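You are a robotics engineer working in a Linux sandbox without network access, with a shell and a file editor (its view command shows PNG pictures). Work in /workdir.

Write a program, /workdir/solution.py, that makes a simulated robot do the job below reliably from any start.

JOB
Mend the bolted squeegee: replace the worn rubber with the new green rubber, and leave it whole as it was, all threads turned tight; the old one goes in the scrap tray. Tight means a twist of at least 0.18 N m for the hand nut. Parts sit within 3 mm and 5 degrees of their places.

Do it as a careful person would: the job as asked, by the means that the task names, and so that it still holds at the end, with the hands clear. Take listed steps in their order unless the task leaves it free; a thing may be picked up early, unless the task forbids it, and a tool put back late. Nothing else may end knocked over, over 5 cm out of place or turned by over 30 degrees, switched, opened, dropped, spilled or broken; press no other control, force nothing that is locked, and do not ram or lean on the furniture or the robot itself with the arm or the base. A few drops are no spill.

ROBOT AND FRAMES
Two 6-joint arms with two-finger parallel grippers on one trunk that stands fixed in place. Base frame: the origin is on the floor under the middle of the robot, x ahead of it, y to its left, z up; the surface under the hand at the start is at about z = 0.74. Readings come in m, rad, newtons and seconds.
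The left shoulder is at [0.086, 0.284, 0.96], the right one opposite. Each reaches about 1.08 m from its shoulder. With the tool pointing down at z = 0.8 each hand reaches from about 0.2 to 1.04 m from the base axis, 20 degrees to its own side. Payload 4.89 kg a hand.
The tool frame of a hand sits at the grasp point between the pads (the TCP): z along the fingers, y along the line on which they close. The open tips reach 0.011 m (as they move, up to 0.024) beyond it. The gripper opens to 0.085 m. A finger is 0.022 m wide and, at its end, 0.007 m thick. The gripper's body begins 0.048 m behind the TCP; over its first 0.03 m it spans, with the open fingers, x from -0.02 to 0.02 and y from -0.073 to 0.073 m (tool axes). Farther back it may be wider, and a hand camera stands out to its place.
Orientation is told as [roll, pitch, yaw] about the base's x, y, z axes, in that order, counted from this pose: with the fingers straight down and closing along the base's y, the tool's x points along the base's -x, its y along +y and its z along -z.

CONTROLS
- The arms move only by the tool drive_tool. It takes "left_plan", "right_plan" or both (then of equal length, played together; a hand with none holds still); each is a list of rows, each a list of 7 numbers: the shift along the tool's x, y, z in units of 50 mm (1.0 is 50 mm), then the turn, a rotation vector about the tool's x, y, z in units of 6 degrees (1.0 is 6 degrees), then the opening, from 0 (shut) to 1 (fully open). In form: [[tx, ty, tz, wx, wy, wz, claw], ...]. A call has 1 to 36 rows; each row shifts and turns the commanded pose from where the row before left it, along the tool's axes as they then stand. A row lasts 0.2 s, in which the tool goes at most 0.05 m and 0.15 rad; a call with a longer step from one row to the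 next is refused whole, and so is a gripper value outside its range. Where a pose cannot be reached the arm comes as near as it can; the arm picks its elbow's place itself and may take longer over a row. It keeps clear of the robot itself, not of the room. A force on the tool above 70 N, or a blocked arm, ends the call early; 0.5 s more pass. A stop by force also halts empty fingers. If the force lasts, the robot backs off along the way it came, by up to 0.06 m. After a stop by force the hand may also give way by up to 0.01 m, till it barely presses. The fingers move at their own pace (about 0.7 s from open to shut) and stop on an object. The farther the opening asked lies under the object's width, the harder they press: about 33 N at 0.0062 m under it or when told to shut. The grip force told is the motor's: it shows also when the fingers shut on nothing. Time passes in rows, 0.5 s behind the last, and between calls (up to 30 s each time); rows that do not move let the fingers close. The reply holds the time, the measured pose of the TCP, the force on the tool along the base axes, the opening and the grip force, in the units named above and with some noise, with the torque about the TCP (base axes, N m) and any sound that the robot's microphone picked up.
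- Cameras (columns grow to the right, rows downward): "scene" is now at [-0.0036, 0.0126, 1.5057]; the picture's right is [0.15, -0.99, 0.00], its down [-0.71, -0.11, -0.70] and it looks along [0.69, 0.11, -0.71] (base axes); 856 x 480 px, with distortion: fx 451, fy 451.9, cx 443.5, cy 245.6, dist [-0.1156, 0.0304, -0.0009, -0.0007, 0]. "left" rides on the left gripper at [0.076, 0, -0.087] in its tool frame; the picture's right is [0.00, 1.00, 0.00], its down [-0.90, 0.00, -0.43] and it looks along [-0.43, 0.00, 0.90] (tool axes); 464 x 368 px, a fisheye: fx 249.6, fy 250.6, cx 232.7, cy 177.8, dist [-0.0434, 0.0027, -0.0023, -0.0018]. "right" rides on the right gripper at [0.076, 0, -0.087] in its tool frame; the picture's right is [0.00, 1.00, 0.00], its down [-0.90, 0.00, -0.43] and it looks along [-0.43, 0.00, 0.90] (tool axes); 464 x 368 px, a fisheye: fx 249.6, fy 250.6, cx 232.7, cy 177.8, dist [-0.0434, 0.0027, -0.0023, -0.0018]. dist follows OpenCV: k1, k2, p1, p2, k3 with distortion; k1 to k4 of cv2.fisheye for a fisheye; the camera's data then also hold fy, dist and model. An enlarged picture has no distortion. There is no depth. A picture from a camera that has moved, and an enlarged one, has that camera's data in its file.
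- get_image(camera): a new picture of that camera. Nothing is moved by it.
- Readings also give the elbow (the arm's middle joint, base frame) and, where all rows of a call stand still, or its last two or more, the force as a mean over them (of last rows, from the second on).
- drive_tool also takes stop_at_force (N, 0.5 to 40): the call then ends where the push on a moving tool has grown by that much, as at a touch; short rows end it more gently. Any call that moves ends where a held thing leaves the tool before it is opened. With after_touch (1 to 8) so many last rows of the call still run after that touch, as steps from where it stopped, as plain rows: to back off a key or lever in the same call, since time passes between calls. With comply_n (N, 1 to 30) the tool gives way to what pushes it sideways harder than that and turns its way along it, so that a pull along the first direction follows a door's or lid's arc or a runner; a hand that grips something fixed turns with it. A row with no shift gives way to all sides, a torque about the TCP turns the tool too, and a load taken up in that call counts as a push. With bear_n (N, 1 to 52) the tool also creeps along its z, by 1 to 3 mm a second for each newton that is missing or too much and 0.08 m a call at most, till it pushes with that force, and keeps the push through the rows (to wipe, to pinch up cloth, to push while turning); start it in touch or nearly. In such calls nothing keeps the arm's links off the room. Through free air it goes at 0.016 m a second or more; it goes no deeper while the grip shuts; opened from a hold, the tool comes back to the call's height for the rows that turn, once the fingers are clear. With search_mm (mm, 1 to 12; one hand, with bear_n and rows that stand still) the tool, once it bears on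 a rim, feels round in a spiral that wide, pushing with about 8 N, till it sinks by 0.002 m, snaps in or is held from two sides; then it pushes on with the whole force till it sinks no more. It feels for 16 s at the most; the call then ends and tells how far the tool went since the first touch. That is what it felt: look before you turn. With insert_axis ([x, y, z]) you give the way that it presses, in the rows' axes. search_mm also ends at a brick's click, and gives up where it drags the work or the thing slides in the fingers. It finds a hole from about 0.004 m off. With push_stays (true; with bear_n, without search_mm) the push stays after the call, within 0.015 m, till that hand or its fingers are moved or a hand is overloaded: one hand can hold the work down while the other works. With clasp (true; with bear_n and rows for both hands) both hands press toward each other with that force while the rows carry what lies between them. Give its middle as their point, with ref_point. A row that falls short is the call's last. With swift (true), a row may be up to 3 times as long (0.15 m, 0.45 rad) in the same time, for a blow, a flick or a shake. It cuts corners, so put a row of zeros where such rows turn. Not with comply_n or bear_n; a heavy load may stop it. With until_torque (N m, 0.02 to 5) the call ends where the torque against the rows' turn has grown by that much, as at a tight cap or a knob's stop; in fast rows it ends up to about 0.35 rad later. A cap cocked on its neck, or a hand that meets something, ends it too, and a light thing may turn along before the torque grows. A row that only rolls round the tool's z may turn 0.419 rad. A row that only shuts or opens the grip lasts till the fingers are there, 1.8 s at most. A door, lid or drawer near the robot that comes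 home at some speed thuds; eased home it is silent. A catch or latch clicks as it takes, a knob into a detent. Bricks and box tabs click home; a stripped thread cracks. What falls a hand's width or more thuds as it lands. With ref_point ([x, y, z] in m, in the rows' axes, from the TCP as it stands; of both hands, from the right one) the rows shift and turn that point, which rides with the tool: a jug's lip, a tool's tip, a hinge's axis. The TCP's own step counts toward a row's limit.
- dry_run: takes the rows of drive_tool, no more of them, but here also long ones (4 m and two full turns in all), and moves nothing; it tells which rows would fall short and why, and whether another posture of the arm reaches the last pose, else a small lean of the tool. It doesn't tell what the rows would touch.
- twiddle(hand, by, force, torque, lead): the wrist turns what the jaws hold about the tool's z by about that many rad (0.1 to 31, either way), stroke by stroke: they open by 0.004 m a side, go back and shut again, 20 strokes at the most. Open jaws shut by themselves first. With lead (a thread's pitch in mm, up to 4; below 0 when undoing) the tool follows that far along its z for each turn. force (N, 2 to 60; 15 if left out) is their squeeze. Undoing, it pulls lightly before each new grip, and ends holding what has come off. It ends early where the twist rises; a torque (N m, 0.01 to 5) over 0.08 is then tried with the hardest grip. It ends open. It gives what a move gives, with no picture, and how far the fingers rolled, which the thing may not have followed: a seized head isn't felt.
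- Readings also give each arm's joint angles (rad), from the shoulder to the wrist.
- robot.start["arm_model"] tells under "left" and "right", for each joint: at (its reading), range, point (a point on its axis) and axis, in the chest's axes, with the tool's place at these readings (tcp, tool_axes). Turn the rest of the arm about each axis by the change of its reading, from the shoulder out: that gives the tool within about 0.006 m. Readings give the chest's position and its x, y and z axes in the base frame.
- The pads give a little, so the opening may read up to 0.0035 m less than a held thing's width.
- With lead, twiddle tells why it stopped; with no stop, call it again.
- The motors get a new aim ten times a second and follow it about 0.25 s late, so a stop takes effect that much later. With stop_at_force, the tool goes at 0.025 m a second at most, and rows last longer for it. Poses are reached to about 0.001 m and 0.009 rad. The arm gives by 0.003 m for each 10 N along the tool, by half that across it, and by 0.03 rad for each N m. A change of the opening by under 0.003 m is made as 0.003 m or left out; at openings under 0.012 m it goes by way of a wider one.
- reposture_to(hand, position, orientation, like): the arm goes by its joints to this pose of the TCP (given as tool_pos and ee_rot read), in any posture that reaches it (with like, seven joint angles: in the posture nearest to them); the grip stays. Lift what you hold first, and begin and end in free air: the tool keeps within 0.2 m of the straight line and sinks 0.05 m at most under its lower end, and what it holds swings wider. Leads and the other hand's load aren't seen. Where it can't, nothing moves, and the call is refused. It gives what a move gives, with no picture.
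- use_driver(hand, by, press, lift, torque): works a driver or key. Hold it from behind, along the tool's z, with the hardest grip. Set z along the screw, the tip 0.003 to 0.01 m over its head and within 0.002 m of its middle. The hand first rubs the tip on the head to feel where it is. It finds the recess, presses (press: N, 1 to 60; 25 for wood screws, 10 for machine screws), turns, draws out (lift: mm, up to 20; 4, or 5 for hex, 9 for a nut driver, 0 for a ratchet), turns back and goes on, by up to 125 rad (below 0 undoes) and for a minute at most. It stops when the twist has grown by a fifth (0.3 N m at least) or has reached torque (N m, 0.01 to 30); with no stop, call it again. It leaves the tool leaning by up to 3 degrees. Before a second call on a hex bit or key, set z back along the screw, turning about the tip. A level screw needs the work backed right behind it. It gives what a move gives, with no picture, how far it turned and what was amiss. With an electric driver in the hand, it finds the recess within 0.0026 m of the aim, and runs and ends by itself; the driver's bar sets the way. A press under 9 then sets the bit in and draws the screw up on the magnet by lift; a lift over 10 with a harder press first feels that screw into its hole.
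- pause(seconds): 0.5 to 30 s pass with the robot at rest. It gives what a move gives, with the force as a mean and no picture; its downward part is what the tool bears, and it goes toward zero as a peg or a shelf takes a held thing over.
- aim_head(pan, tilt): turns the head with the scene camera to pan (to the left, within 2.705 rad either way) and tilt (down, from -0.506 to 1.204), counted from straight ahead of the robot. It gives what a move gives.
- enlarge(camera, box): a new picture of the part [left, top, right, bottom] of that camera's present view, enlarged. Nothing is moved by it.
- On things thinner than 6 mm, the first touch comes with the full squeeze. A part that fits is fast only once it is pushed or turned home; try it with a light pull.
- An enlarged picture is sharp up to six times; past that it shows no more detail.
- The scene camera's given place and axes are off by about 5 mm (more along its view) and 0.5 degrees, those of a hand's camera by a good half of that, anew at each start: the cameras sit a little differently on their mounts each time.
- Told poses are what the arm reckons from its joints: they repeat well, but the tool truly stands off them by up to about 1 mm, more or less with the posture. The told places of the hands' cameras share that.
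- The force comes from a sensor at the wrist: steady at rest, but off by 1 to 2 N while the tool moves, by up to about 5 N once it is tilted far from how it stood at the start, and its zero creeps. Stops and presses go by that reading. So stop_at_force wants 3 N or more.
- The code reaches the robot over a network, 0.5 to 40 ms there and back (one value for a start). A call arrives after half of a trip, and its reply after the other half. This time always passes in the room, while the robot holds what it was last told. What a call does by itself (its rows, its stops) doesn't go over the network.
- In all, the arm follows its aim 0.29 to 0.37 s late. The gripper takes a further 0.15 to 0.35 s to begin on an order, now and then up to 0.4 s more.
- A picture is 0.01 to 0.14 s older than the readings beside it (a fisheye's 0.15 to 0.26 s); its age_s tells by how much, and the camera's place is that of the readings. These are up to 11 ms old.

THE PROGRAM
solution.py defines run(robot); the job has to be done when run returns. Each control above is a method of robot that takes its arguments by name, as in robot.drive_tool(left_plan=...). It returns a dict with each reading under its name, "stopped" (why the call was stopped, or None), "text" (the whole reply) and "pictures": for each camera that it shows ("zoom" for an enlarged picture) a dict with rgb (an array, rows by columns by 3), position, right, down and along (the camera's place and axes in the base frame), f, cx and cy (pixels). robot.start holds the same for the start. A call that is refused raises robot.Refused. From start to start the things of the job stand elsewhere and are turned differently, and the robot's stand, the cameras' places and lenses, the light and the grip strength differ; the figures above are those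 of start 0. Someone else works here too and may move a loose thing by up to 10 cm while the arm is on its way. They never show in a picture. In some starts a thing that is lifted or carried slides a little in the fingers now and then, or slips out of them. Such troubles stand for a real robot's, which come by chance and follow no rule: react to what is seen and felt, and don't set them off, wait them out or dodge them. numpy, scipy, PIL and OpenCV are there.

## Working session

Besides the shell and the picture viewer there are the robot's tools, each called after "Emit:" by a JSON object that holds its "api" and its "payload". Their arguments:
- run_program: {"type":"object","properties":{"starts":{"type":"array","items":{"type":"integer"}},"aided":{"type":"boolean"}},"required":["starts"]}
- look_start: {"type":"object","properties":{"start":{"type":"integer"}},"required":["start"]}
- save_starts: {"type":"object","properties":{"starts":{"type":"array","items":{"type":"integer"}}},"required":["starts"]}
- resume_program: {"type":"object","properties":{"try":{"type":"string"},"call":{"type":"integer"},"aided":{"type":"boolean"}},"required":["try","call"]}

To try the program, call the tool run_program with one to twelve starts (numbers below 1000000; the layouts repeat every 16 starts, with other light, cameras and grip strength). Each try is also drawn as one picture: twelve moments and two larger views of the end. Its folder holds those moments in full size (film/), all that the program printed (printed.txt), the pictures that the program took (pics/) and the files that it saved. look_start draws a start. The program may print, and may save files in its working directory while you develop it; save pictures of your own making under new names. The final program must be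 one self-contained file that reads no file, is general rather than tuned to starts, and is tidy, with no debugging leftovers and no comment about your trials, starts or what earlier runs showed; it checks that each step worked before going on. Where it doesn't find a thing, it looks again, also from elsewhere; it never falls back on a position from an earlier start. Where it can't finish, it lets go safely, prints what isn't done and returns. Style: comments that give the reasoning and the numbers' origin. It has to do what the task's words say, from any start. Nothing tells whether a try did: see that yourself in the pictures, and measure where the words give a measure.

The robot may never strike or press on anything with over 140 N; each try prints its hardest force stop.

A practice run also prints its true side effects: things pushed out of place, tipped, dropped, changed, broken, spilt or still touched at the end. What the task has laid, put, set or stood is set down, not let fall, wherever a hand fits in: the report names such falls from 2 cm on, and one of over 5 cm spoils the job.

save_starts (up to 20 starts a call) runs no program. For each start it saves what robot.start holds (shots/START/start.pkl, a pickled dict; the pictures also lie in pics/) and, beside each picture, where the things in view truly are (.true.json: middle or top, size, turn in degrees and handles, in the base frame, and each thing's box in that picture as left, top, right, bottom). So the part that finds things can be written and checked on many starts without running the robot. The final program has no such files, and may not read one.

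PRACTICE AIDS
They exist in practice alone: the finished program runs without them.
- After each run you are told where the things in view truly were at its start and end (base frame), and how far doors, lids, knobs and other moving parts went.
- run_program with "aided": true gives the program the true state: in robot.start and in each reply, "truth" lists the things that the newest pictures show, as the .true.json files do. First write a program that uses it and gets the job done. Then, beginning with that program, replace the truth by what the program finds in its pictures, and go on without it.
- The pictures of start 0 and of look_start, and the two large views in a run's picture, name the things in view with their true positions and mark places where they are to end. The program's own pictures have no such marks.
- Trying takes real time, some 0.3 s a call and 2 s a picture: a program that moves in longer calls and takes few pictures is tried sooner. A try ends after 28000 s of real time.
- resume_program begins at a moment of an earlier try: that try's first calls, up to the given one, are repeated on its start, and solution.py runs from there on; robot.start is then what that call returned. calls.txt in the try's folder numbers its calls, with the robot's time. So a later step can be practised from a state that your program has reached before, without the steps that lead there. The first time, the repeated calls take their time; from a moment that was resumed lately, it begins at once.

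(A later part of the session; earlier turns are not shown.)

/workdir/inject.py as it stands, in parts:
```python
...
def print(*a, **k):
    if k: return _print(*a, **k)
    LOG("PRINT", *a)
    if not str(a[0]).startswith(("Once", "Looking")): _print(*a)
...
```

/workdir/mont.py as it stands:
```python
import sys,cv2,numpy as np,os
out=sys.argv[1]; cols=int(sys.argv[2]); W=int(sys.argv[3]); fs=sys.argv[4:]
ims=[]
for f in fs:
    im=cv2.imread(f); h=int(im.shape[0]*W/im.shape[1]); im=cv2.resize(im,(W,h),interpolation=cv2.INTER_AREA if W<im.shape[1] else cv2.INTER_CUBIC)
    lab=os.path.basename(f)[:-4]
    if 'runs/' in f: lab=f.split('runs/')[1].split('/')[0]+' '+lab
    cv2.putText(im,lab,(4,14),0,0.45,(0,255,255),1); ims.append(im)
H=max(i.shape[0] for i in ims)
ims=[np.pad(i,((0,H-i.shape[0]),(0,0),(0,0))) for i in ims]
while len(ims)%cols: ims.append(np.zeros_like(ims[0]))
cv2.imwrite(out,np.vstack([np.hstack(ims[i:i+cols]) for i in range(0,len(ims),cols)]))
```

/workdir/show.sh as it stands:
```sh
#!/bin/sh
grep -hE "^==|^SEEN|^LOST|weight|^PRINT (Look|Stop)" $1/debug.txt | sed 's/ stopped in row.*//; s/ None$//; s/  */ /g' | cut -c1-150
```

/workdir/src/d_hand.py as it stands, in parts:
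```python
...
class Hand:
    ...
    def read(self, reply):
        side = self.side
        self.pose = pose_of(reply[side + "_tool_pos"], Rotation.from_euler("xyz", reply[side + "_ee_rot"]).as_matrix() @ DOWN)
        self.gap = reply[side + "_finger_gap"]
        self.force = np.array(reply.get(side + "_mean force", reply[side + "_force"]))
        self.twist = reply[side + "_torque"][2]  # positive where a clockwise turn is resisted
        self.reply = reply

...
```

Emit:
{"api": "run_program", "payload": {"starts": [12,13,9,1,3,7,10,14], "aided": true}}

```text
start 12: the program ran to its end; ended at 911 s after 508 calls; force stops 0; side effects: none; picture: runs/030_start12/film.png
truly, at the start (base frame, m): squeegee handle middle [0.842, 0.129, 0.758], turned -38.0 degrees; green rubber middle [0.891, 0.414, 0.765], turned -103.0 degrees; clamp bar middle [0.825, 0.106, 0.76], turned -38.0 degrees; hand nut middle [0.765, 0.152, 0.773], turned -38.0 degrees; hand nut middle [0.825, 0.106, 0.773], turned -38.0 degrees; hand nut middle [0.884, 0.06, 0.773], turned -38.0 degrees; worn rubber middle [0.818, 0.097, 0.751], turned -38.0 degrees; scrap tray top [0.9, -0.208, 0.744], turned -96.0 degrees; scrap tray middle [0.9, -0.208, 0.755], turned -96.0 degrees; spares board middle [0.891, 0.414, 0.75], turned -103.0 degrees
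truly, at the end (base frame, m): squeegee handle middle [0.841, 0.13, 0.758], turned -37.0 degrees; green rubber middle [0.818, 0.099, 0.751], turned -37.0 degrees; clamp bar middle [0.824, 0.107, 0.76], turned -37.0 degrees; hand nut middle [0.639, 0.151, 0.748], turned 125.0 degrees; hand nut middle [0.649, 0.07, 0.748], turned 127.0 degrees; hand nut middle [0.655, -0.014, 0.748], turned 127.0 degrees; worn rubber middle [0.897, -0.217, 0.748], turned -96.0 degrees; scrap tray top [0.902, -0.208, 0.744], turned -96.0 degrees; squeegee leaflet middle [1.09, 0.1, 0.873], turned -90.0 degrees; folded teal t-shirt middle [0.655, -0.629, 0.792], turned -90.0 degrees; folded teal t-shirt middle [0.662, -0.623, 0.771], turned -89.0 degrees; folded teal t-shirt middle [0.654, -0.631, 0.75], turned -91.0 degrees; spares board middle [0.891, 0.414, 0.75], turned -103.0 degrees; scrap tray middle [0.902, -0.208, 0.755], turned -96.0 degrees
The squeegee is mended.

start 13: the program ran to its end; ended at 928 s after 495 calls; force stops 0; side effects: none; picture: runs/030_start13/film.png
truly, at the start (base frame, m): squeegee handle middle [0.784, 0.157, 0.758], turned -131.0 degrees; green rubber middle [0.89, 0.46, 0.765], turned -98.0 degrees; clamp bar middle [0.763, 0.175, 0.76], turned -131.0 degrees; hand nut middle [0.812, 0.232, 0.773], turned -131.0 degrees; hand nut middle [0.763, 0.175, 0.773], turned -131.0 degrees; hand nut middle [0.713, 0.119, 0.773], turned -131.0 degrees; worn rubber middle [0.755, 0.183, 0.751], turned -131.0 degrees; scrap tray top [0.855, -0.161, 0.744], turned -78.0 degrees; scrap tray middle [0.855, -0.161, 0.755], turned -78.0 degrees; spares board middle [0.89, 0.46, 0.75], turned -98.0 degrees; folded teal t-shirt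 middle [0.705, -0.579, 0.792], turned -90.0 degrees; folded teal t-shirt middle [0.712, -0.573, 0.771], turned -89.0 degrees
truly, at the end (base frame, m): squeegee handle middle [0.784, 0.16, 0.758], turned -131.0 degrees; green rubber middle [0.755, 0.186, 0.751], turned -130.0 degrees; clamp bar middle [0.762, 0.179, 0.76], turned -130.0 degrees; hand nut middle [0.585, 0.178, 0.748], turned 33.0 degrees; hand nut middle [0.584, 0.135, 0.748], turned 32.0 degrees; hand nut middle [0.58, 0.05, 0.748], turned 32.0 degrees; worn rubber middle [0.855, -0.162, 0.748], turned -78.0 degrees; scrap tray top [0.855, -0.161, 0.744], turned -78.0 degrees; folded teal t-shirt middle [0.705, -0.579, 0.792], turned -90.0 degrees; folded teal t-shirt middle [0.712, -0.573, 0.771], turned -89.0 degrees; folded teal t-shirt middle [0.704, -0.581, 0.75], turned -91.0 degrees; spares board middle [0.89, 0.46, 0.75], turned -98.0 degrees; squeegee leaflet middle [1.099, 0.104, 0.873], turned -91.0 degrees; scrap tray middle [0.855, -0.161, 0.755], turned -78.0 degrees
The squeegee is mended.

start 9: the program ran to its end; ended at 1009 s after 550 calls; force stops 0; side effects: none; picture: runs/030_start9/film.png
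truly, at the start (base frame, m): squeegee handle middle [0.733, 0.15, 0.758], turned -97.0 degrees; green rubber middle [0.94, 0.481, 0.765], turned -100.0 degrees; clamp bar middle [0.705, 0.154, 0.76], turned -97.0 degrees; hand nut middle [0.714, 0.228, 0.773], turned -97.0 degrees; hand nut middle [0.705, 0.154, 0.773], turned -97.0 degrees; hand nut middle [0.695, 0.079, 0.773], turned -97.0 degrees; worn rubber middle [0.694, 0.155, 0.751], turned -97.0 degrees; scrap tray top [0.939, -0.134, 0.744], turned -101.0 degrees
truly, at the end (base frame, m): squeegee handle middle [0.737, 0.155, 0.758], turned -95.0 degrees; green rubber middle [0.698, 0.157, 0.751], turned -95.0 degrees; clamp bar middle [0.708, 0.157, 0.76], turned -94.0 degrees; hand nut middle [0.529, 0.231, 0.748], turned 65.0 degrees; hand nut middle [0.529, 0.15, 0.748], turned 66.0 degrees; hand nut middle [0.529, 0.07, 0.748], turned 71.0 degrees; worn rubber middle [0.941, -0.138, 0.748], turned -102.0 degrees; scrap tray top [0.939, -0.134, 0.744], turned -101.0 degrees; folded teal t-shirt middle [0.705, -0.579, 0.792], turned -90.0 degrees; folded teal t-shirt middle [0.712, -0.573, 0.771], turned -89.0 degrees; folded teal t-shirt middle [0.704, -0.581, 0.75], turned -91.0 degrees; scrap tray middle [0.939, -0.134, 0.755], turned -101.0 degrees; spares board middle [0.94, 0.481, 0.75], turned -100.0 degrees; squeegee leaflet middle [1.14, 0.15, 0.873], turned -90.0 degrees
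The squeegee is mended.

start 1: the program ran to its end; ended at 899 s after 479 calls; force stops 0; side effects: none; picture: runs/030_start1/film.png
truly, at the start (base frame, m): squeegee handle middle [0.904, 0.218, 0.758], turned -98.0 degrees; green rubber middle [0.911, 0.569, 0.765], turned -123.0 degrees; clamp bar middle [0.876, 0.222, 0.76], turned -98.0 degrees; hand nut middle [0.886, 0.297, 0.773], turned -98.0 degrees; hand nut middle [0.876, 0.222, 0.773], turned -98.0 degrees; hand nut middle [0.866, 0.148, 0.773], turned -98.0 degrees; worn rubber middle [0.865, 0.224, 0.751], turned -98.0 degrees; scrap tray top [0.97, -0.127, 0.744], turned -90.0 degrees; spares board middle [0.911, 0.569, 0.75], turned -123.0 degrees; scrap tray middle [0.97, -0.127, 0.755], turned -90.0 degrees
truly, at the end (base frame, m): squeegee handle middle [0.931, 0.209, 0.758], turned -95.0 degrees; green rubber middle [0.911, 0.569, 0.765], turned -123.0 degrees; clamp bar middle [0.69, 0.522, 0.745], turned -90.0 degrees; hand nut middle [0.699, 0.301, 0.748], turned 66.0 degrees; hand nut middle [0.699, 0.221, 0.748], turned 64.0 degrees; hand nut middle [0.699, 0.141, 0.748], turned 65.0 degrees; worn rubber middle [0.781, -0.044, 0.744], turned -90.0 degrees; scrap tray top [0.97, -0.127, 0.744], turned -90.0 degrees; folded teal t-shirt middle [0.755, -0.529, 0.792], turned -90.0 degrees; folded teal t-shirt middle [0.762, -0.523, 0.771], turned -89.0 degrees; folded teal t-shirt middle [0.754, -0.531, 0.75], turned -91.0 degrees
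Stopped: cannot make out the worn rubber.
Not done: put the worn rubber in the scrap tray; put on the green rubber; put on the clamp bar.

start 3: the program ran to its end; ended at 1156 s after 660 calls; force stops 0; side effects: none; picture: runs/030_start3/film.png
truly, at the start (base frame, m): squeegee handle middle [0.915, 0.25, 0.758], turned -73.0 degrees; green rubber middle [0.872, 0.538, 0.765], turned -72.0 degrees; clamp bar middle [0.887, 0.242, 0.76], turned -73.0 degrees; hand nut middle [0.865, 0.313, 0.773], turned -73.0 degrees; hand nut middle [0.887, 0.242, 0.773], turned -73.0 degrees; hand nut middle [0.909, 0.17, 0.773], turned -73.0 degrees; worn rubber middle [0.877, 0.238, 0.751], turned -73.0 degrees; scrap tray top [0.886, -0.069, 0.744], turned -101.0 degrees; spares board middle [0.872, 0.538, 0.75], turned -72.0 degrees; scrap tray middle [0.886, -0.069, 0.755], turned -101.0 degrees
truly, at the end (base frame, m): squeegee handle middle [0.931, 0.255, 0.758], turned -73.0 degrees; green rubber middle [0.894, 0.245, 0.751], turned -73.0 degrees; clamp bar middle [0.904, 0.247, 0.76], turned -73.0 degrees; hand nut middle [0.711, 0.32, 0.748], turned 94.0 degrees; hand nut middle [0.71, 0.239, 0.748], turned 91.0 degrees; hand nut middle [0.71, 0.159, 0.748], turned 89.0 degrees; worn rubber middle [0.889, -0.072, 0.748], turned -100.0 degrees; scrap tray top [0.89, -0.07, 0.744], turned -100.0 degrees; squeegee leaflet middle [1.127, 0.245, 0.873], turned -90.0 degrees; folded teal t-shirt middle [0.705, -0.529, 0.792], turned -90.0 degrees; folded teal t-shirt middle [0.712, -0.523, 0.771], turned -89.0 degrees; folded teal t-shirt middle [0.704, -0.531, 0.75], turned -91.0 degrees; spares board middle [0.872, 0.538, 0.75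], turned -72.0 degrees; scrap tray middle [0.89, -0.07, 0.755], turned -100.0 degrees
The squeegee is mended.

start 7: the program ran to its end; ended at 820 s after 452 calls; force stops 0; side effects: none; picture: runs/030_start7/film.png
truly, at the start (base frame, m): squeegee handle middle [0.837, 0.044, 0.758], turned -109.0 degrees; green rubber middle [0.908, 0.365, 0.765], turned -87.0 degrees; clamp bar middle [0.81, 0.053, 0.76], turned -109.0 degrees; hand nut middle [0.834, 0.124, 0.773], turned -109.0 degrees; hand nut middle [0.81, 0.053, 0.773], turned -109.0 degrees; hand nut middle [0.786, -0.018, 0.773], turned -109.0 degrees; worn rubber middle [0.8, 0.057, 0.751], turned -109.0 degrees; scrap tray top [0.982, -0.309, 0.744], turned -83.0 degrees; scrap tray middle [0.982, -0.309, 0.755], turned -83.0 degrees; folded teal t-shirt middle [0.755, -0.679, 0.792], turned -90.0 degrees
truly, at the end (base frame, m): squeegee handle middle [0.833, 0.046, 0.758], turned -111.0 degrees; green rubber middle [0.796, 0.059, 0.751], turned -111.0 degrees; clamp bar middle [0.806, 0.055, 0.76], turned -111.0 degrees; hand nut middle [0.629, 0.129, 0.748], turned 54.0 degrees; hand nut middle [0.63, 0.049, 0.748], turned 55.0 degrees; hand nut middle [0.63, -0.031, 0.748], turned 56.0 degrees; worn rubber middle [0.984, -0.312, 0.748], turned -83.0 degrees; scrap tray top [0.982, -0.309, 0.744], turned -83.0 degrees; spares board middle [0.909, 0.365, 0.75], turned -87.0 degrees; folded teal t-shirt middle [0.755, -0.679, 0.792], turned -90.0 degrees; squeegee leaflet middle [1.166, 0.063, 0.873], turned -88.0 degrees; folded teal t-shirt middle [0.762, -0.673, 0.771], turned -89.0 degrees; folded teal t-shirt middle [0.754, -0.681, 0.75], turned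 -91.0 degrees; scrap tray middle [0.982, -0.309, 0.755], turned -83.0 degrees
The squeegee is mended.

start 10: the program ran to its end; ended at 847 s after 455 calls; force stops 0; side effects: none; picture: runs/030_start10/film.png
truly, at the start (base frame, m): squeegee handle middle [0.783, 0.102, 0.758], turned -86.0 degrees; green rubber middle [0.952, 0.454, 0.765], turned -115.0 degrees; clamp bar middle [0.754, 0.1, 0.76], turned -86.0 degrees; hand nut middle [0.749, 0.175, 0.773], turned -86.0 degrees; hand nut middle [0.754, 0.1, 0.773], turned -86.0 degrees; hand nut middle [0.76, 0.025, 0.773], turned -86.0 degrees; worn rubber middle [0.743, 0.099, 0.751], turned -86.0 degrees; scrap tray top [0.926, -0.225, 0.744], turned -99.0 degrees
truly, at the end (base frame, m): squeegee handle middle [0.786, 0.101, 0.758], turned -84.0 degrees; green rubber middle [0.747, 0.097, 0.751], turned -84.0 degrees; clamp bar middle [0.758, 0.098, 0.76], turned -85.0 degrees; hand nut middle [0.57, 0.17, 0.748], turned 82.0 degrees; hand nut middle [0.579, 0.091, 0.748], turned 79.0 degrees; hand nut middle [0.58, 0.011, 0.748], turned 76.0 degrees; worn rubber middle [0.927, -0.23, 0.748], turned -99.0 degrees; scrap tray top [0.926, -0.225, 0.744], turned -99.0 degrees; folded teal t-shirt middle [0.755, -0.629, 0.792], turned -90.0 degrees; folded teal t-shirt middle [0.762, -0.623, 0.771], turned -89.0 degrees; folded teal t-shirt middle [0.754, -0.631, 0.75], turned -91.0 degrees; scrap tray middle [0.926, -0.225, 0.755], turned -99.0 degrees; spares board middle [0.952, 0.454, 0.75], turned -115.0 degrees; squeegee leaflet middle [1.189, 0.115, 0.873], turned -91.0 degrees
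The squeegee is mended.

start 14: the program ran to its end; ended at 1219 s after 682 calls; force stops 0; side effects: none; picture: runs/030_start14/film.png
truly, at the start (base frame, m): squeegee handle middle [0.888, 0.199, 0.758], turned -85.0 degrees; green rubber middle [0.805, 0.475, 0.765], turned -87.0 degrees; clamp bar middle [0.86, 0.197, 0.76], turned -85.0 degrees; hand nut middle [0.854, 0.272, 0.773], turned -85.0 degrees; hand nut middle [0.86, 0.197, 0.773], turned -85.0 degrees; hand nut middle [0.866, 0.122, 0.773], turned -85.0 degrees; worn rubber middle [0.849, 0.196, 0.751], turned -85.0 degrees; scrap tray top [0.843, -0.104, 0.744], turned -95.0 degrees; spares board middle [0.805, 0.475, 0.75], turned -87.0 degrees; scrap tray middle [0.843, -0.104, 0.755], turned -95.0 degrees
truly, at the end (base frame, m): squeegee handle middle [0.907, 0.204, 0.758], turned -81.0 degrees; green rubber middle [0.868, 0.199, 0.751], turned -81.0 degrees; clamp bar middle [0.879, 0.2, 0.76], turned -82.0 degrees; hand nut middle [0.656, 0.261, 0.748], turned 141.0 degrees; hand nut middle [0.679, 0.19, 0.748], turned 81.0 degrees; hand nut middle [0.68, 0.11, 0.748], turned 83.0 degrees; worn rubber middle [0.842, -0.106, 0.748], turned -96.0 degrees; scrap tray top [0.844, -0.104, 0.744], turned -95.0 degrees; squeegee leaflet middle [1.088, 0.211, 0.873], turned -89.0 degrees; folded teal t-shirt middle [0.655, -0.529, 0.792], turned -90.0 degrees; folded teal t-shirt middle [0.662, -0.523, 0.771], turned -89.0 degrees; folded teal t-shirt middle [0.654, -0.531, 0.75], turned -91.0 degrees; spares board middle [0.804, 0.475, 0.75], turned -87.0 degrees; scrap tray middle [0.844, -0.104, 0.755], turned -95.0 degrees
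The squeegee is mended.
```

```bash
cd /workdir && ./show.sh runs/030_start1 | tail -40; grep -n "fit" runs/030_start1/debug.txt | tail -60 | cut -c1-120 | awk 'NR%3==0'
```

```text
LOST the fingers met something beside the clamp bar 402.4 [0.83 0.28 0.78]
SEEN clamp bar rel [-50. -53. 0.] 1 pitch 0 roll 0 | off [-0.4 0.5 -0.3] true tilt 0 fit 43
LOST the fingers met something beside the clamp bar 422.7 [0.83 0.24 0.78]
SEEN clamp bar rel [-50. -53. 0.] 1 pitch 0 roll 0 | off [-0.4 0.4 -0.3] true tilt 0 fit 45
LOST the fingers met something beside the clamp bar 443.4 [0.84 0.32 0.78]
SEEN clamp bar rel [-50. -53. 0.] 1 pitch 0 roll 0 | off [-0.5 0.4 -0.3] true tilt 0 fit 47
LOST the clamp bar was slid aside, to make room for the fingers 469.2 [0.81 0.28 0.77] 
SEEN clamp bar rel [-50. -81. 0.] 5 pitch 0 roll 0 | off [-0.1 0.5 -0.3] true tilt 0 fit 58
 weight clamp bar 1.64 gap 0.0241 attempt 0
LOST INJ clamp bar 497.3 [0.81 0.28 0.81] 
SEEN clamp bar rel [-50. -81. 0.] 6 pitch 0 roll 0 | off [-0.5 1.4 -0.3] true tilt 0 fit 70
LOST INJ clamp bar 522.2 [0.81 0.28 0.81] 
SEEN clamp bar rel [-50. -80. 0.] 8 pitch 0 roll 0 | off [-0.2 0.5 -0.3] true tilt 0 fit 81
 weight clamp bar 1.96 gap 0.0241 attempt 0
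LOST INJ clamp bar 550.9 [0.77 0.35 0.81] 
SEEN clamp bar rel [ -84. -103. 0.] 7 pitch 0 roll 0 | off [-1.2 1.2 -0.3] true tilt 0 fit 93
 weight clamp bar 1.91 gap 0.0241 attempt 0
LOST INJ clamp bar 580.1 [0.79 0.32 0.81] 
SEEN clamp bar rel [ -83. -102. 0.] 7 pitch 0 roll 0 | off [-0.8 0.8 -0.3] true tilt 0 fit 105
 weight clamp bar 1.84 gap 0.0241 attempt 0
== put the worn rubber in the scrap tray 619.0
 weight worn rubber 1.74 gap 0.0479 attempt 0
LOST INJ worn rubber 638.3 [0.84 0.13 0.81] 
SEEN worn rubber rel [ 40. -17. 19.] -4 pitch 0 roll 53 | off [-1.4 1.1 -1.1] true tilt 53 fit 121
PRINT Stop! 677.4
PRINT Stop! 681.5
LOST the fingers did not close on the worn rubber 681.5 [0.85 0.18 0.78]
SEEN worn rubber rel [ 40. -14. 21.] -4 pitch 0 roll 58 | off [-1.6 1.7 -1.2] true tilt 56 fit 122
LOST the worn rubber slipped out of the fingers 723.0 [0.89 0.14 0.84] 
SEEN worn rubber rel [ 45. -33. 0.] -1 pitch 0 roll 0 | off [ 0.5 0.5 -0.3] true tilt 180 fit 135
 weight worn rubber 1.48 gap 0.0479 attempt 0
PRINT Looking for the worn rubber.
PRINT Looking for the worn rubber.
PRINT Looking for the worn rubber.
PRINT Looking for the worn rubber.
PRINT Looking for the worn rubber.
PRINT Looking for the worn rubber.
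PRINT Looking for the worn rubber.
PRINT Looking for the worn rubber.
PRINT Stopped: cannot make out the worn rubber.
172:  fit106 clamp bar n1 share 1.00 NOEND [789.18 318.42 786.21] yaw -90.40 tilt 0.0 held [ 1.29  0.2  25.76] change [-
179:  fit109 worn rubber n2 share 0.24  [849.2  115.13 737.94] yaw -93.28 tilt 51.4
182:  fit112 worn rubber n2 share 0.52  [867.53 211.97 744.93] yaw -104.32 tilt 55.2
185:  fit115 worn rubber n2 share 0.50  [872.31 212.66 741.74] yaw -105.06 tilt 48.7
188:  fit118 worn rubber n2 share 0.06  [847.87 135.87 758.38] yaw -102.51 tilt 53.9
191:  fit121 worn rubber n2 share 0.89  [857.79 184.37 759.77] yaw -101.78 tilt 53.5
204:SEEN worn rubber rel [ 40. -14.  21.] -4 pitch 0 roll 58 | off [-1.6  1.7 -1.2] true tilt 56 fit 122
212:  fit125 worn rubber n2 share 0.69  [841.52 181.41 740.  ] yaw -98.80 tilt 0.4
215:  fit128 worn rubber n2 share 0.69  [841.51 181.41 740.  ] yaw -98.81 tilt 0.4
218:  fit131 worn rubber n2 share 0.69  [841.52 181.41 740.  ] yaw -98.80 tilt 0.4
221:  fit134 worn rubber n2 share 0.62  [841.63 181.74 739.93] yaw -98.94 tilt 1.1
225:  fit136 worn rubber n1 share 0.95 NOEND [842.44 185.81 792.92] yaw -99.01 tilt 0.3 held [-4.49  1.1  19.18] change 
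228:  fit139 worn rubber n1 share 0.00  [ 780.42 -102.12  740.32] yaw -90.39 tilt 0.0
232:  fit142 worn rubber n1 share 0.00  [ 780.7  -103.45  740.32] yaw -90.48 tilt 0.0
236:  fit145 worn rubber n1 share 0.00  [ 780.73 -102.78  740.32] yaw -90.32 tilt 0.0
240:  fit148 worn rubber n1 share 0.00  [ 780.29 -100.36  740.32] yaw -90.43 tilt 0.0
244:  fit151 worn rubber n1 share 0.12  [781.18  11.04 740.32] yaw -90.34 tilt 0.0
248:  fit154 worn rubber n1 share 0.12  [781.05  10.59 740.32] yaw -90.44 tilt 0.0
252:  fit157 worn rubber n1 share 0.00  [780.16 -98.05 740.32] yaw -90.49 tilt 0.0
256:  fit160 worn rubber n1 share 0.19  [781.2   11.43 740.32] yaw -90.61 tilt 0.0
```

```bash
cd /workdir && sed -n 225,236p runs/030_start1/debug.txt | cut -c1-150; python mont.py tmp/m.png 2 900 runs/030_start1/fit137.jpg runs/030_start1/fit138.jpg runs/030_start1/fit134.jpg runs/030_start1/fit140.jpg; sed -n 192,204p runs/030_start1/debug.txt | cut -c1-200
```

```text
  fit136 worn rubber n1 share 0.95 NOEND [842.44 185.81 792.92] yaw -99.01 tilt 0.3 held [-4.49  1.1  19.18] change [-4.7  -1.1   5.01] [0.01 0.34 0.0
  fit137 worn rubber n1 share 0.53  [780.15 -45.59 740.32] yaw -91.35 tilt 0.0
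  fit138 worn rubber n1 share 0.53  [780.81 -46.6  740.32] yaw -91.33 tilt 0.0
  fit139 worn rubber n1 share 0.00  [ 780.42 -102.12  740.32] yaw -90.39 tilt 0.0
PRINT Looking for the worn rubber.
  fit140 worn rubber n1 share 0.44  [780.36 -46.08 740.32] yaw -91.39 tilt 0.0
  fit141 worn rubber n1 share 0.44  [781.03 -46.08 740.32] yaw -91.40 tilt 0.0
  fit142 worn rubber n1 share 0.00  [ 780.7  -103.45  740.32] yaw -90.48 tilt 0.0
PRINT Looking for the worn rubber.
  fit143 worn rubber n1 share 0.42  [781.53 -45.8  740.32] yaw -90.65 tilt 0.0
  fit144 worn rubber n1 share 0.42  [782.24 -46.3  740.32] yaw -90.62 tilt 0.0
  fit145 worn rubber n1 share 0.00  [ 780.73 -102.78  740.32] yaw -90.32 tilt 0.0
SEEN worn rubber rel [ 40. -17.  19.] -4 pitch 0 roll 53 | off [-1.4  1.1 -1.1] true tilt 53 fit 121
  close 53 53.0 [-0.38  0.24  0.12]
  close 49 49.3 [-0.38  0.26  0.11]
  close 45 45.2 [-0.59  0.1   0.7 ]
PRINT Stop! 677.4 stopped in row 2 (left hand): the held thing left the tool; the commanded pose is now the measured one
  close 41 41.5 [-0.82  0.15  5.  ]
  close 37 36.4 [-0.58  0.07  4.84]
PRINT Stop! 681.5 stopped in row 2 (left hand): the held thing left the tool; the commanded pose is now the measured one
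  close 33 32.0 [-1.35  0.32  8.19]
PRINT Once more: the fingers did not close on the worn rubber.
LOST the fingers did not close on the worn rubber 681.5 [0.85 0.18 0.78] stopped in row 2 (left hand): the held thing left the tool; 
  fit122 worn rubber n2 share 0.88  [860.24 183.76 760.97] yaw -101.43 tilt 57.7
SEEN worn rubber rel [ 40. -14.  21.] -4 pitch 0 roll 58 | off [-1.6  1.7 -1.2] true tilt 56 fit 122
```

View /workdir/tmp/m.png

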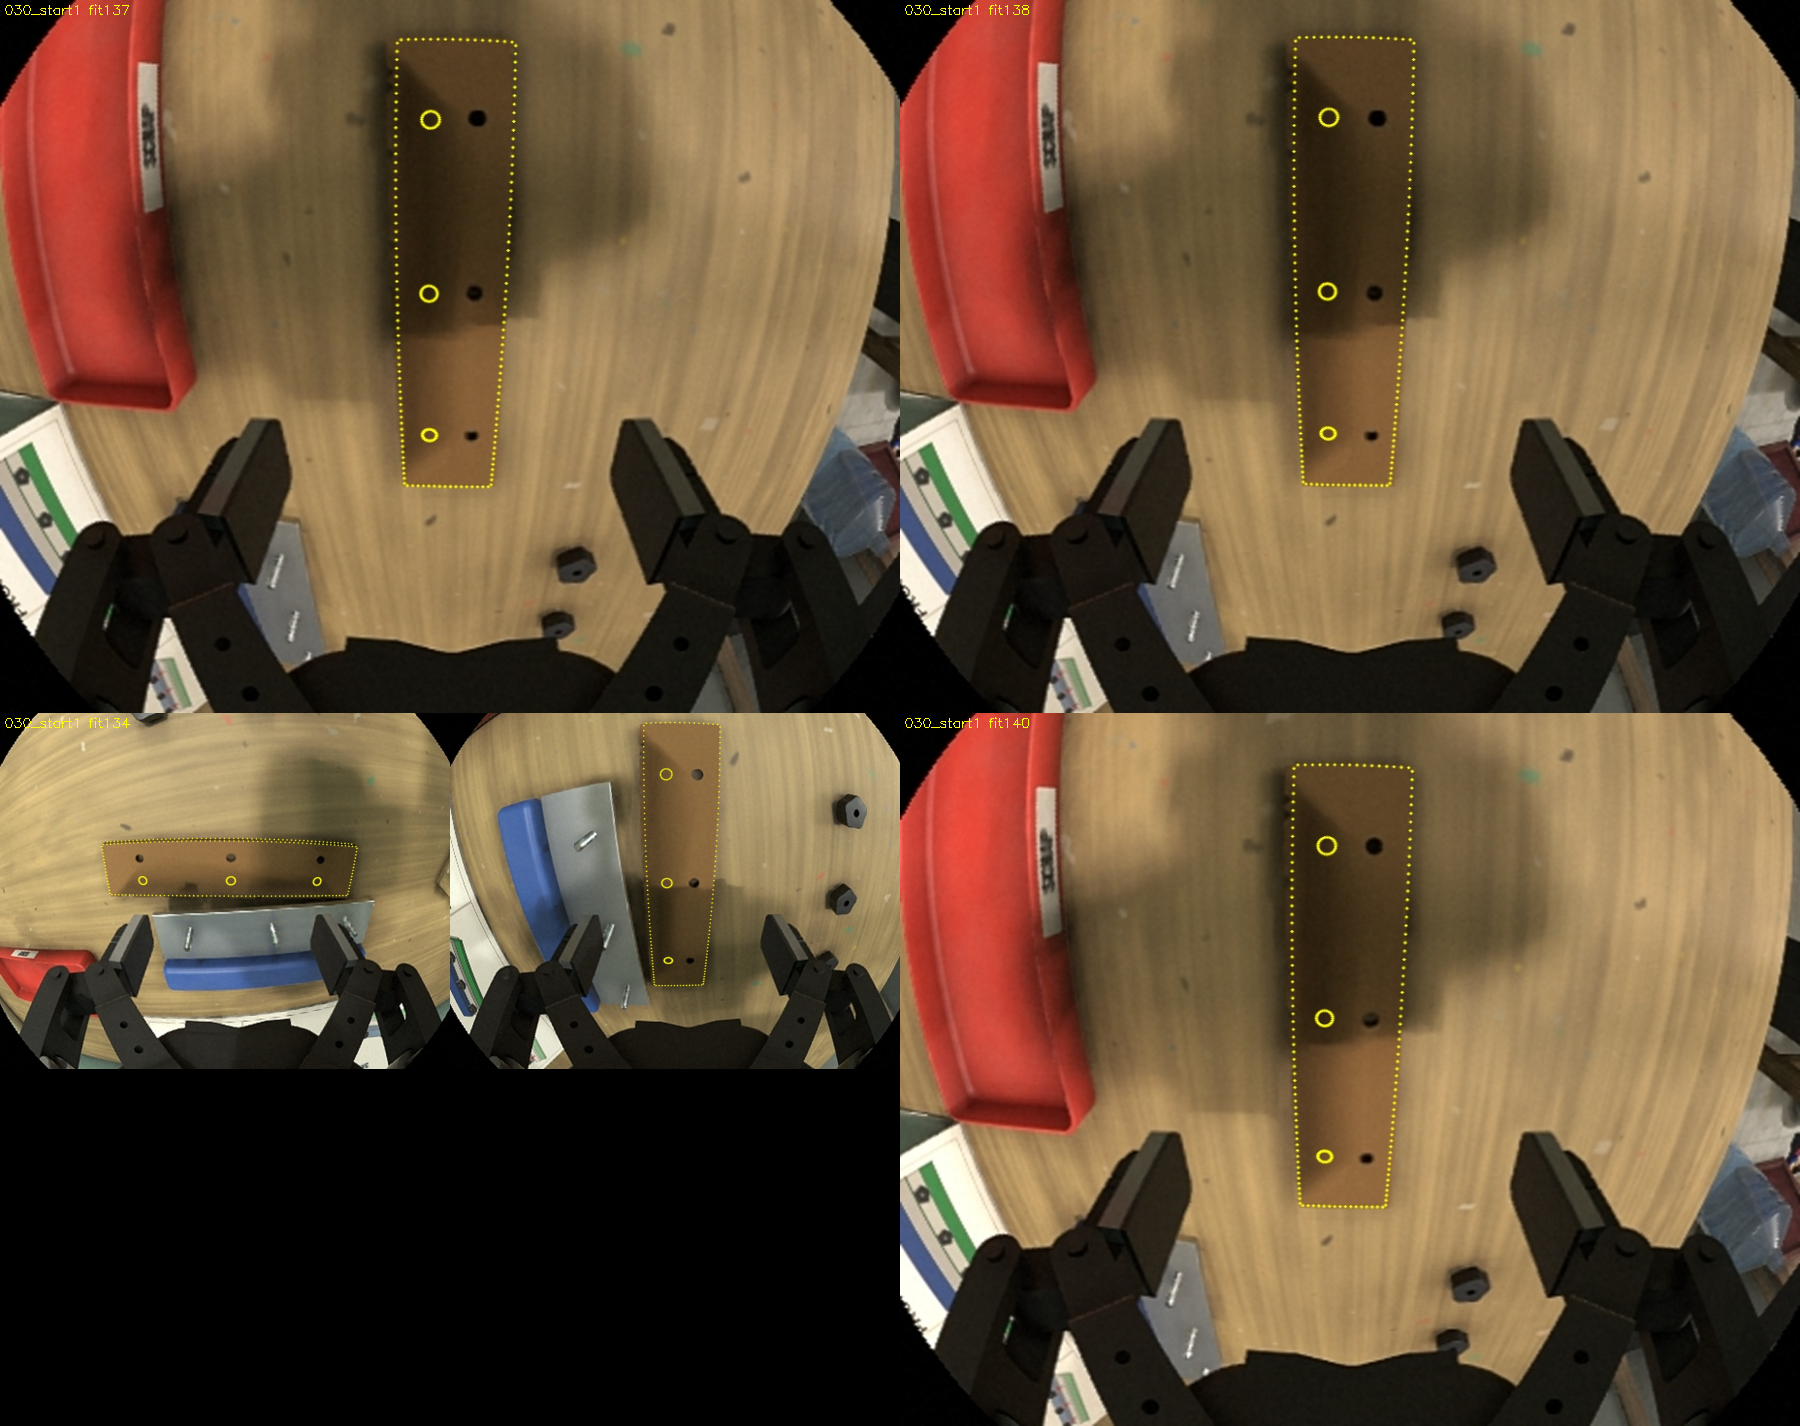

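```bash
cd /workdir && sed -n 203,212p runs/030_start1/debug.txt | cut -c1-200; for d in runs/030_*; do echo $d $(grep -c "^LOST INJ" $d/debug.txt); grep -hE "^LOST|^SEEN" $d/debug.txt | grep -v "INJ" | grep -v "true tilt [0-3] " | cut -c1-140; done
```

```text
  fit122 worn rubber n2 share 0.88  [860.24 183.76 760.97] yaw -101.43 tilt 57.7
SEEN worn rubber rel [ 40. -14.  21.] -4 pitch 0 roll 58 | off [-1.6  1.7 -1.2] true tilt 56 fit 122
  close 18 19.0 [ 0.56 -0.06  2.7 ]
  close 14 17.7 [ 0.15 -0.18  3.22]
  close 10 16.0 [-2.46 -0.25  5.73]
PRINT Once more: the worn rubber slipped out of the fingers.
LOST the worn rubber slipped out of the fingers 723.0 [0.89 0.14 0.84] 
  fit123 worn rubber n2 share 0.00 NOEND [893.07 177.59 756.3 ] yaw -98.10 tilt 2.8
  fit124 worn rubber n2 share 0.00 NOEND [897.14 177.31 756.97] yaw -96.22 tilt 4.7
  fit125 worn rubber n2 share 0.69  [841.52 181.41 740.  ] yaw -98.80 tilt 0.4
runs/030_start1 6
LOST the fingers met something beside the clamp bar 402.4 [0.83 0.28 0.78] stopped in row 9 (left hand): the force on the tool changed 
LOST the fingers met something beside the clamp bar 422.7 [0.83 0.24 0.78] stopped in row 13 (left hand): the force on the tool changed
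LOST the fingers met something beside the clamp bar 443.4 [0.84 0.32 0.78] stopped in row 13 (left hand): the force on the tool changed
LOST the clamp bar was slid aside, to make room for the fingers 469.2 [0.81 0.28 0.77] 
SEEN worn rubber rel [ 40. -17.  19.] -4 pitch 0 roll 53 | off [-1.4  1.1 -1.1] true tilt 53 fit 121
LOST the fingers did not close on the worn rubber 681.5 [0.85 0.18 0.78] stopped in row 2 (left hand): the held thing left the tool; 
SEEN worn rubber rel [ 40. -14.  21.] -4 pitch 0 roll 58 | off [-1.6  1.7 -1.2] true tilt 56 fit 122
LOST the worn rubber slipped out of the fingers 723.0 [0.89 0.14 0.84] 
SEEN worn rubber rel [ 45. -33.   0.] -1 pitch 0 roll 0 | off [ 0.5  0.5 -0.3] true tilt 180 fit 135
runs/030_start10 9
runs/030_start12 6
LOST the worn rubber was slid aside, to make room for the fingers 588.2 [ 0.79 -0.25  0.77] 
LOST the worn rubber slipped out of the fingers 621.3 [ 0.9  -0.21  0.81] stopped in row 5 (right hand): the held thing left the tool;
SEEN green rubber rel [-54. 109.  18.] -27 pitch 4 roll -7 | off [-0.1 -0.3  0.5] true tilt 8 fit 120
LOST the green rubber was laid flat, to be taken squarely 735.5 [0.6  0.34 0.79] 
LOST real slip 805.0 [0.78 0.2  0.81] stopped in row 9 (left hand): the held thing left the tool; 
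SEEN clamp bar rel [-137.   63.   19.] -28 pitch 9 roll 6 | off [-0.6  0.1  0.2] true tilt 11 fit 150
LOST the clamp bar was laid flat, to be taken squarely 857.1 [0.64 0.34 0.8 ] 
runs/030_start13 5
LOST the worn rubber was laid flat, to be taken squarely 447.9 [0.58 0.42 0.8 ] 
SEEN worn rubber rel [  66. -149.    9.] 51 pitch 0 roll -24 | off [-1.5 -1.2  0.7] true tilt 22 fit 54
LOST the worn rubber was laid flat, to be taken squarely 536.1 [0.58 0.49 0.8 ] 
LOST the fingers did not close on the worn rubber 599.4 [0.64 0.11 0.77] 
LOST the worn rubber was laid flat, to be taken squarely 646.8 [ 0.65 -0.19  0.79] 
runs/030_start14 9
LOST real slip 373.8 [0.86 0.2  0.81] stopped in row 11 (left hand): the held thing left the tool;
LOST real slip 393.4 [0.86 0.2  0.79] stopped in row 6 (left hand): the held thing left the tool; 
SEEN clamp bar rel [-66. -49.  14.] -3 pitch -8 roll 0 | off [-0.8 -0.2  0.5] true tilt 8 fit 40
LOST the clamp bar was laid flat, to be taken squarely 464.4 [0.59 0.26 0.8 ] 
LOST the worn rubber was slid aside, to make room for the fingers 557.7 [0.75 0.07 0.77] 
SEEN green rubber rel [-37. -16.  20.] 5 pitch 0 roll 54 | off [-1.  -0.6  0.8] true tilt 54 fit 124
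LOST the fingers did not close on the green rubber 822.3 [0.84 0.23 0.78] 
SEEN green rubber rel [-37. -15.  20.] 4 pitch 0 roll 55 | off [-0.3 -0.7  0.4] true tilt 55 fit 125
LOST the green rubber slipped out of the fingers 865.1 [0.89 0.2  0.85] 
SEEN green rubber rel [-34.  -3.  29.] 3 pitch 0 roll 65 | off [-0.5 -0.5  0.1] true tilt 65 fit 132
LOST the green rubber was laid flat, to be taken squarely 917.4 [0.63 0.24 0.82] 
LOST the fingers did not close on the green rubber 1007.8 [0.83 0.2  0.77] 
LOST the fingers did not close on the green rubber 1035.1 [0.84 0.17 0.77] 
LOST the fingers did not close on the green rubber 1069.3 [0.83 0.24 0.77] 
LOST the green rubber was slid aside, to make room for the fingers 1095.4 [0.81 0.2  0.77] 
runs/030_start3 11
SEEN worn rubber rel [ 103. -120.   15.] -10 pitch 0 roll 39 | off [-0.8 -0.6  0.1] true tilt 38 fit 43
LOST the fingers did not close on the worn rubber 474.2 [0.8  0.11 0.78] 
LOST the worn rubber was slid aside, to make room for the fingers 645.5 [ 0.77 -0.1   0.77] 
SEEN green rubber rel [-1. -8. 22.] 0 pitch 0 roll 63 | off [ 0.1 -0.8  0.3] true tilt 62 fit 122
LOST the green rubber was laid flat, to be taken squarely 792.3 [0.66 0.26 0.82] 
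SEEN clamp bar rel [-102.  -69.    0.] -6 pitch 0 roll 0 | no truth fit 180
SEEN clamp bar rel [-15. -59.   0.] -2 pitch 0 roll 0 | off [ 0.5 -0.4 -0. ] true tilt 180 fit 194
LOST the fingers met something beside the clamp bar 974.9 [0.84 0.24 0.77] stopped in row 9 (left hand): the force on the tool changed 
SEEN clamp bar rel [-15. -59.   0.] -2 pitch 0 roll 0 | off [ 0.4 -0.5 -0. ] true tilt 180 fit 196
LOST the fingers met something beside the clamp bar 994.8 [0.85 0.21 0.77] stopped in row 13 (left hand): the force on the tool changed
SEEN clamp bar rel [-15. -59.   0.] -1 pitch 0 roll 0 | off [ 0.6 -0.4 -0. ] true tilt 180 fit 198
LOST the fingers met something beside the clamp bar 1014.7 [0.83 0.28 0.77] stopped in row 13 (left hand): the force on the tool changed
SEEN clamp bar rel [-15. -59.   0.] -2 pitch 0 roll 0 | off [ 0.3 -0.4 -0. ] true tilt 180 fit 200
LOST the clamp bar was slid aside, to make room for the fingers 1039.7 [0.81 0.23 0.77] 
SEEN clamp bar rel [-15. -88.   0.] 0 pitch 0 roll 0 | off [ 0.5 -0.5 -0. ] true tilt 180 fit 211
SEEN clamp bar rel [ -0. -61.   0.] 0 pitch 0 roll 0 | no truth fit 225
SEEN clamp bar rel [ -0. -61.   0.] -1 pitch 0 roll 0 | off [ 0.7 -1.  -0. ] true tilt 180 fit 236
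SEEN clamp bar rel [-0.  0. 15.] 0 pitch 0 roll 0 | off [ 0.3 -1.   0.4] true tilt 180 fit 242
runs/030_start7 7
LOST the worn rubber was laid flat, to be taken squarely 513.7 [0.75 0.31 0.8 ] 
runs/030_start9 7
SEEN worn rubber rel [110. -32.   3.] 2 pitch 0 roll 11 | off [-1.5  0.3  0.6] true tilt 10 fit 43
LOST the worn rubber slipped out of the fingers 452.4 [ 0.57 -0.11  0.77] stopped in row 6 (left hand): the held thing left the tool; 
SEEN green rubber rel [ 0. -9. 26.] 0 pitch 0 roll 21 | off [-0.7  0.5  0.5] true tilt 21 fit 113
LOST the green rubber was laid flat, to be taken squarely 746.8 [0.7  0.43 0.79] 
LOST the fingers met something beside the clamp bar 856.7 [0.66 0.27 0.78] stopped in row 9 (left hand): the force on the tool changed 
LOST the fingers met something beside the clamp bar 877.4 [0.66 0.23 0.77] stopped in row 13 (left hand): the force on the tool changed
LOST the clamp bar was laid flat, to be taken squarely 924.2 [0.59 0.44 0.8 ] 
SEEN clamp bar rel [-59. -67.   0.] 1 pitch 0 roll 0 | off [-0.6  0.3  0.2] true tilt 180 fit 157
SEEN clamp bar rel [ 1. -0. 14.] 0 pitch 0 roll 0 | off [-0.4  0.5  0.7] true tilt 180 fit 161
```

```bash
cd /workdir && python - <<'EOF'
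import glob,re
for f in sorted(glob.glob('runs/02[789]_*/debug.txt')+glob.glob('runs/030_*/debug.txt')):
    L=open(f).read().split('\n')
    for i,l in enumerate(L):
        m=re.match(r'SEEN (\w+) .* roll (-?\d+) \| off.*true tilt (\d+)',l)
        if m and abs(int(m[2]))>=25:
            out=[]
            for k in L[i+1:]:
                if k.startswith('  close'): out.append(k.split()[2])
                elif k.startswith('  weight'): out.append('W'+k.split()[3]+'/g'+k.split()[5])
                elif k.startswith('LOST'): out.append(k[5:60]); break
                elif k.startswith('SEEN'): break
            print(f[5:16],m[1],m[2],m[3],' '.join(out))
EOF
```

```text
027_start14 green 38 38 W1.99/g0.0479 INJ green rubber 934.9 [0.84 0.29 0.81] 
027_start14 green 42 42 INJ green rubber 961.7 [0.84 0.29 0.81] 
027_start3/ green 28 28 W1.37/g0.048 INJ green rubber 702.6 [0.82 0.39 0.81] 
027_start3/ green 28 29 INJ green rubber 765.3 [0.87 0.39 0.81] 
027_start3/ green 29 29 W1.1/g0.048 INJ green rubber 793.7 [0.87 0.39 0.81] 
027_start3/ green 28 28 W1.22/g0.048 the green rubber was laid flat, to be taken squarely 83
027_start5/ worn 32 31 INJ worn rubber 695.9 [0.66 0.23 0.81] 
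027_start5/ worn 40 39 W0.83/g0.0483 the worn rubber was laid flat, to be taken squarely 735
027_start5/ green 30 30 W0.86/g0.0483 INJ green rubber 1011.9 [0.76 0.49 0.81] 
027_start5/ green 29 29 the fingers did not close on the green rubber 1045.5 [0
027_start7/ worn 61 60 W7.32/g0.0121 the worn rubber is caught on something 597.5 [0.82 0.05
027_start7/ worn 58 58 W1.75/g0.0077 the worn rubber was laid flat, to be taken squarely 639
027_start7/ green 48 48 INJ green rubber 838.0 [0.86 0.18 0.82] 
028_start0/ worn 64 60 16.8 13.1 9.9 10.9 W1.45/g0.008 the worn rubber was laid flat, to be taken squarely 501
028_start11 green 25 25 58.5 54.2 50.3 49.9 W1.15/g0.0499 INJ green rubber 1017.9 [0.61 0.05 0.81] 
028_start12 green -46 46 the fingers met something beside the green rubber 790.9
028_start12 green -47 46 20.4 16.3 13.3 11.2 7.5 7.5 W1.44/g0.0075 the green rubber was laid flat, to be taken squarely 84
029_start0/ worn 50 49 54.7 49.9 46.4 42.4 38.7 33.3 the fingers did not close on the worn rubber 644.2 [0.7
029_start0/ worn 67 63 17.6 13.6 10.4 8.0 7.7 W0.75/g0.0077 the worn rubber slipped out of the fingers 681.8 [ 0.72
029_start0/ worn -49 49 the fingers met something beside the worn rubber 711.2 
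029_start0/ worn -49 49 20.0 16.3 15.7 14.7 the worn rubber slipped out of the fingers 752.8 [0.67 
029_start0/ worn -64 69 17.6 13.6 9.6 7.7 7.7 W1.33/g0.0077 the worn rubber was laid flat, to be taken squarely 819
029_start2/ green 46 46 58.0 54.0 50.1 49.1 INJ green rubber 840.9 [0.8  0.13 0.81] 
029_start2/ green 54 54 56.0 52.0 48.0 44.5 40.0 36.0 the fingers did not close on the green rubber 873.5 [0.
029_start2/ green 59 59 17.9 14.0 10.0 8.1 8.1 W1.09/g0.0075 the green rubber was laid flat, to be taken squarely 92
029_start5/ worn 30 29 56.5 52.5 50.4 50.4 INJ worn rubber 757.2 [0.68 0.22 0.81] 
029_start9/ worn 49 47 54.8 50.8 46.4 42.4 39.7 39.3 the worn rubber slipped out of the fingers 458.6 [0.73 
029_start9/ worn 68 67 17.6 13.7 9.2 7.6 7.6 W1.43/g0.0076 the worn rubber was laid flat, to be taken squarely 534
030_start1/ worn 53 53 53.0 49.3 45.2 41.5 36.4 32.0 the fingers did not close on the worn rubber 681.5 [0.8
030_start1/ worn 58 56 19.0 17.7 16.0 the worn rubber slipped out of the fingers 723.0 [0.89 
030_start14 green 54 54 55.1 51.1 47.2 43.6 40.3 37.1 the fingers did not close on the green rubber 822.3 [0.
030_start14 green 55 55 18.7 17.3 16.6 the green rubber slipped out of the fingers 865.1 [0.89
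030_start14 green 65 65 17.6 13.7 9.7 7.9 7.6 W1.55/g0.0076 the green rubber was laid flat, to be taken squarely 91
030_start3/ worn 39 38 56.4 52.4 48.8 44.4 40.8 37.2 the fingers did not close on the worn rubber 474.2 [0.8
030_start3/ green 63 62 18.4 15.1 11.2 11.2 W1.46/g0.0076 the green rubber was laid flat, to be taken squarely 79
```

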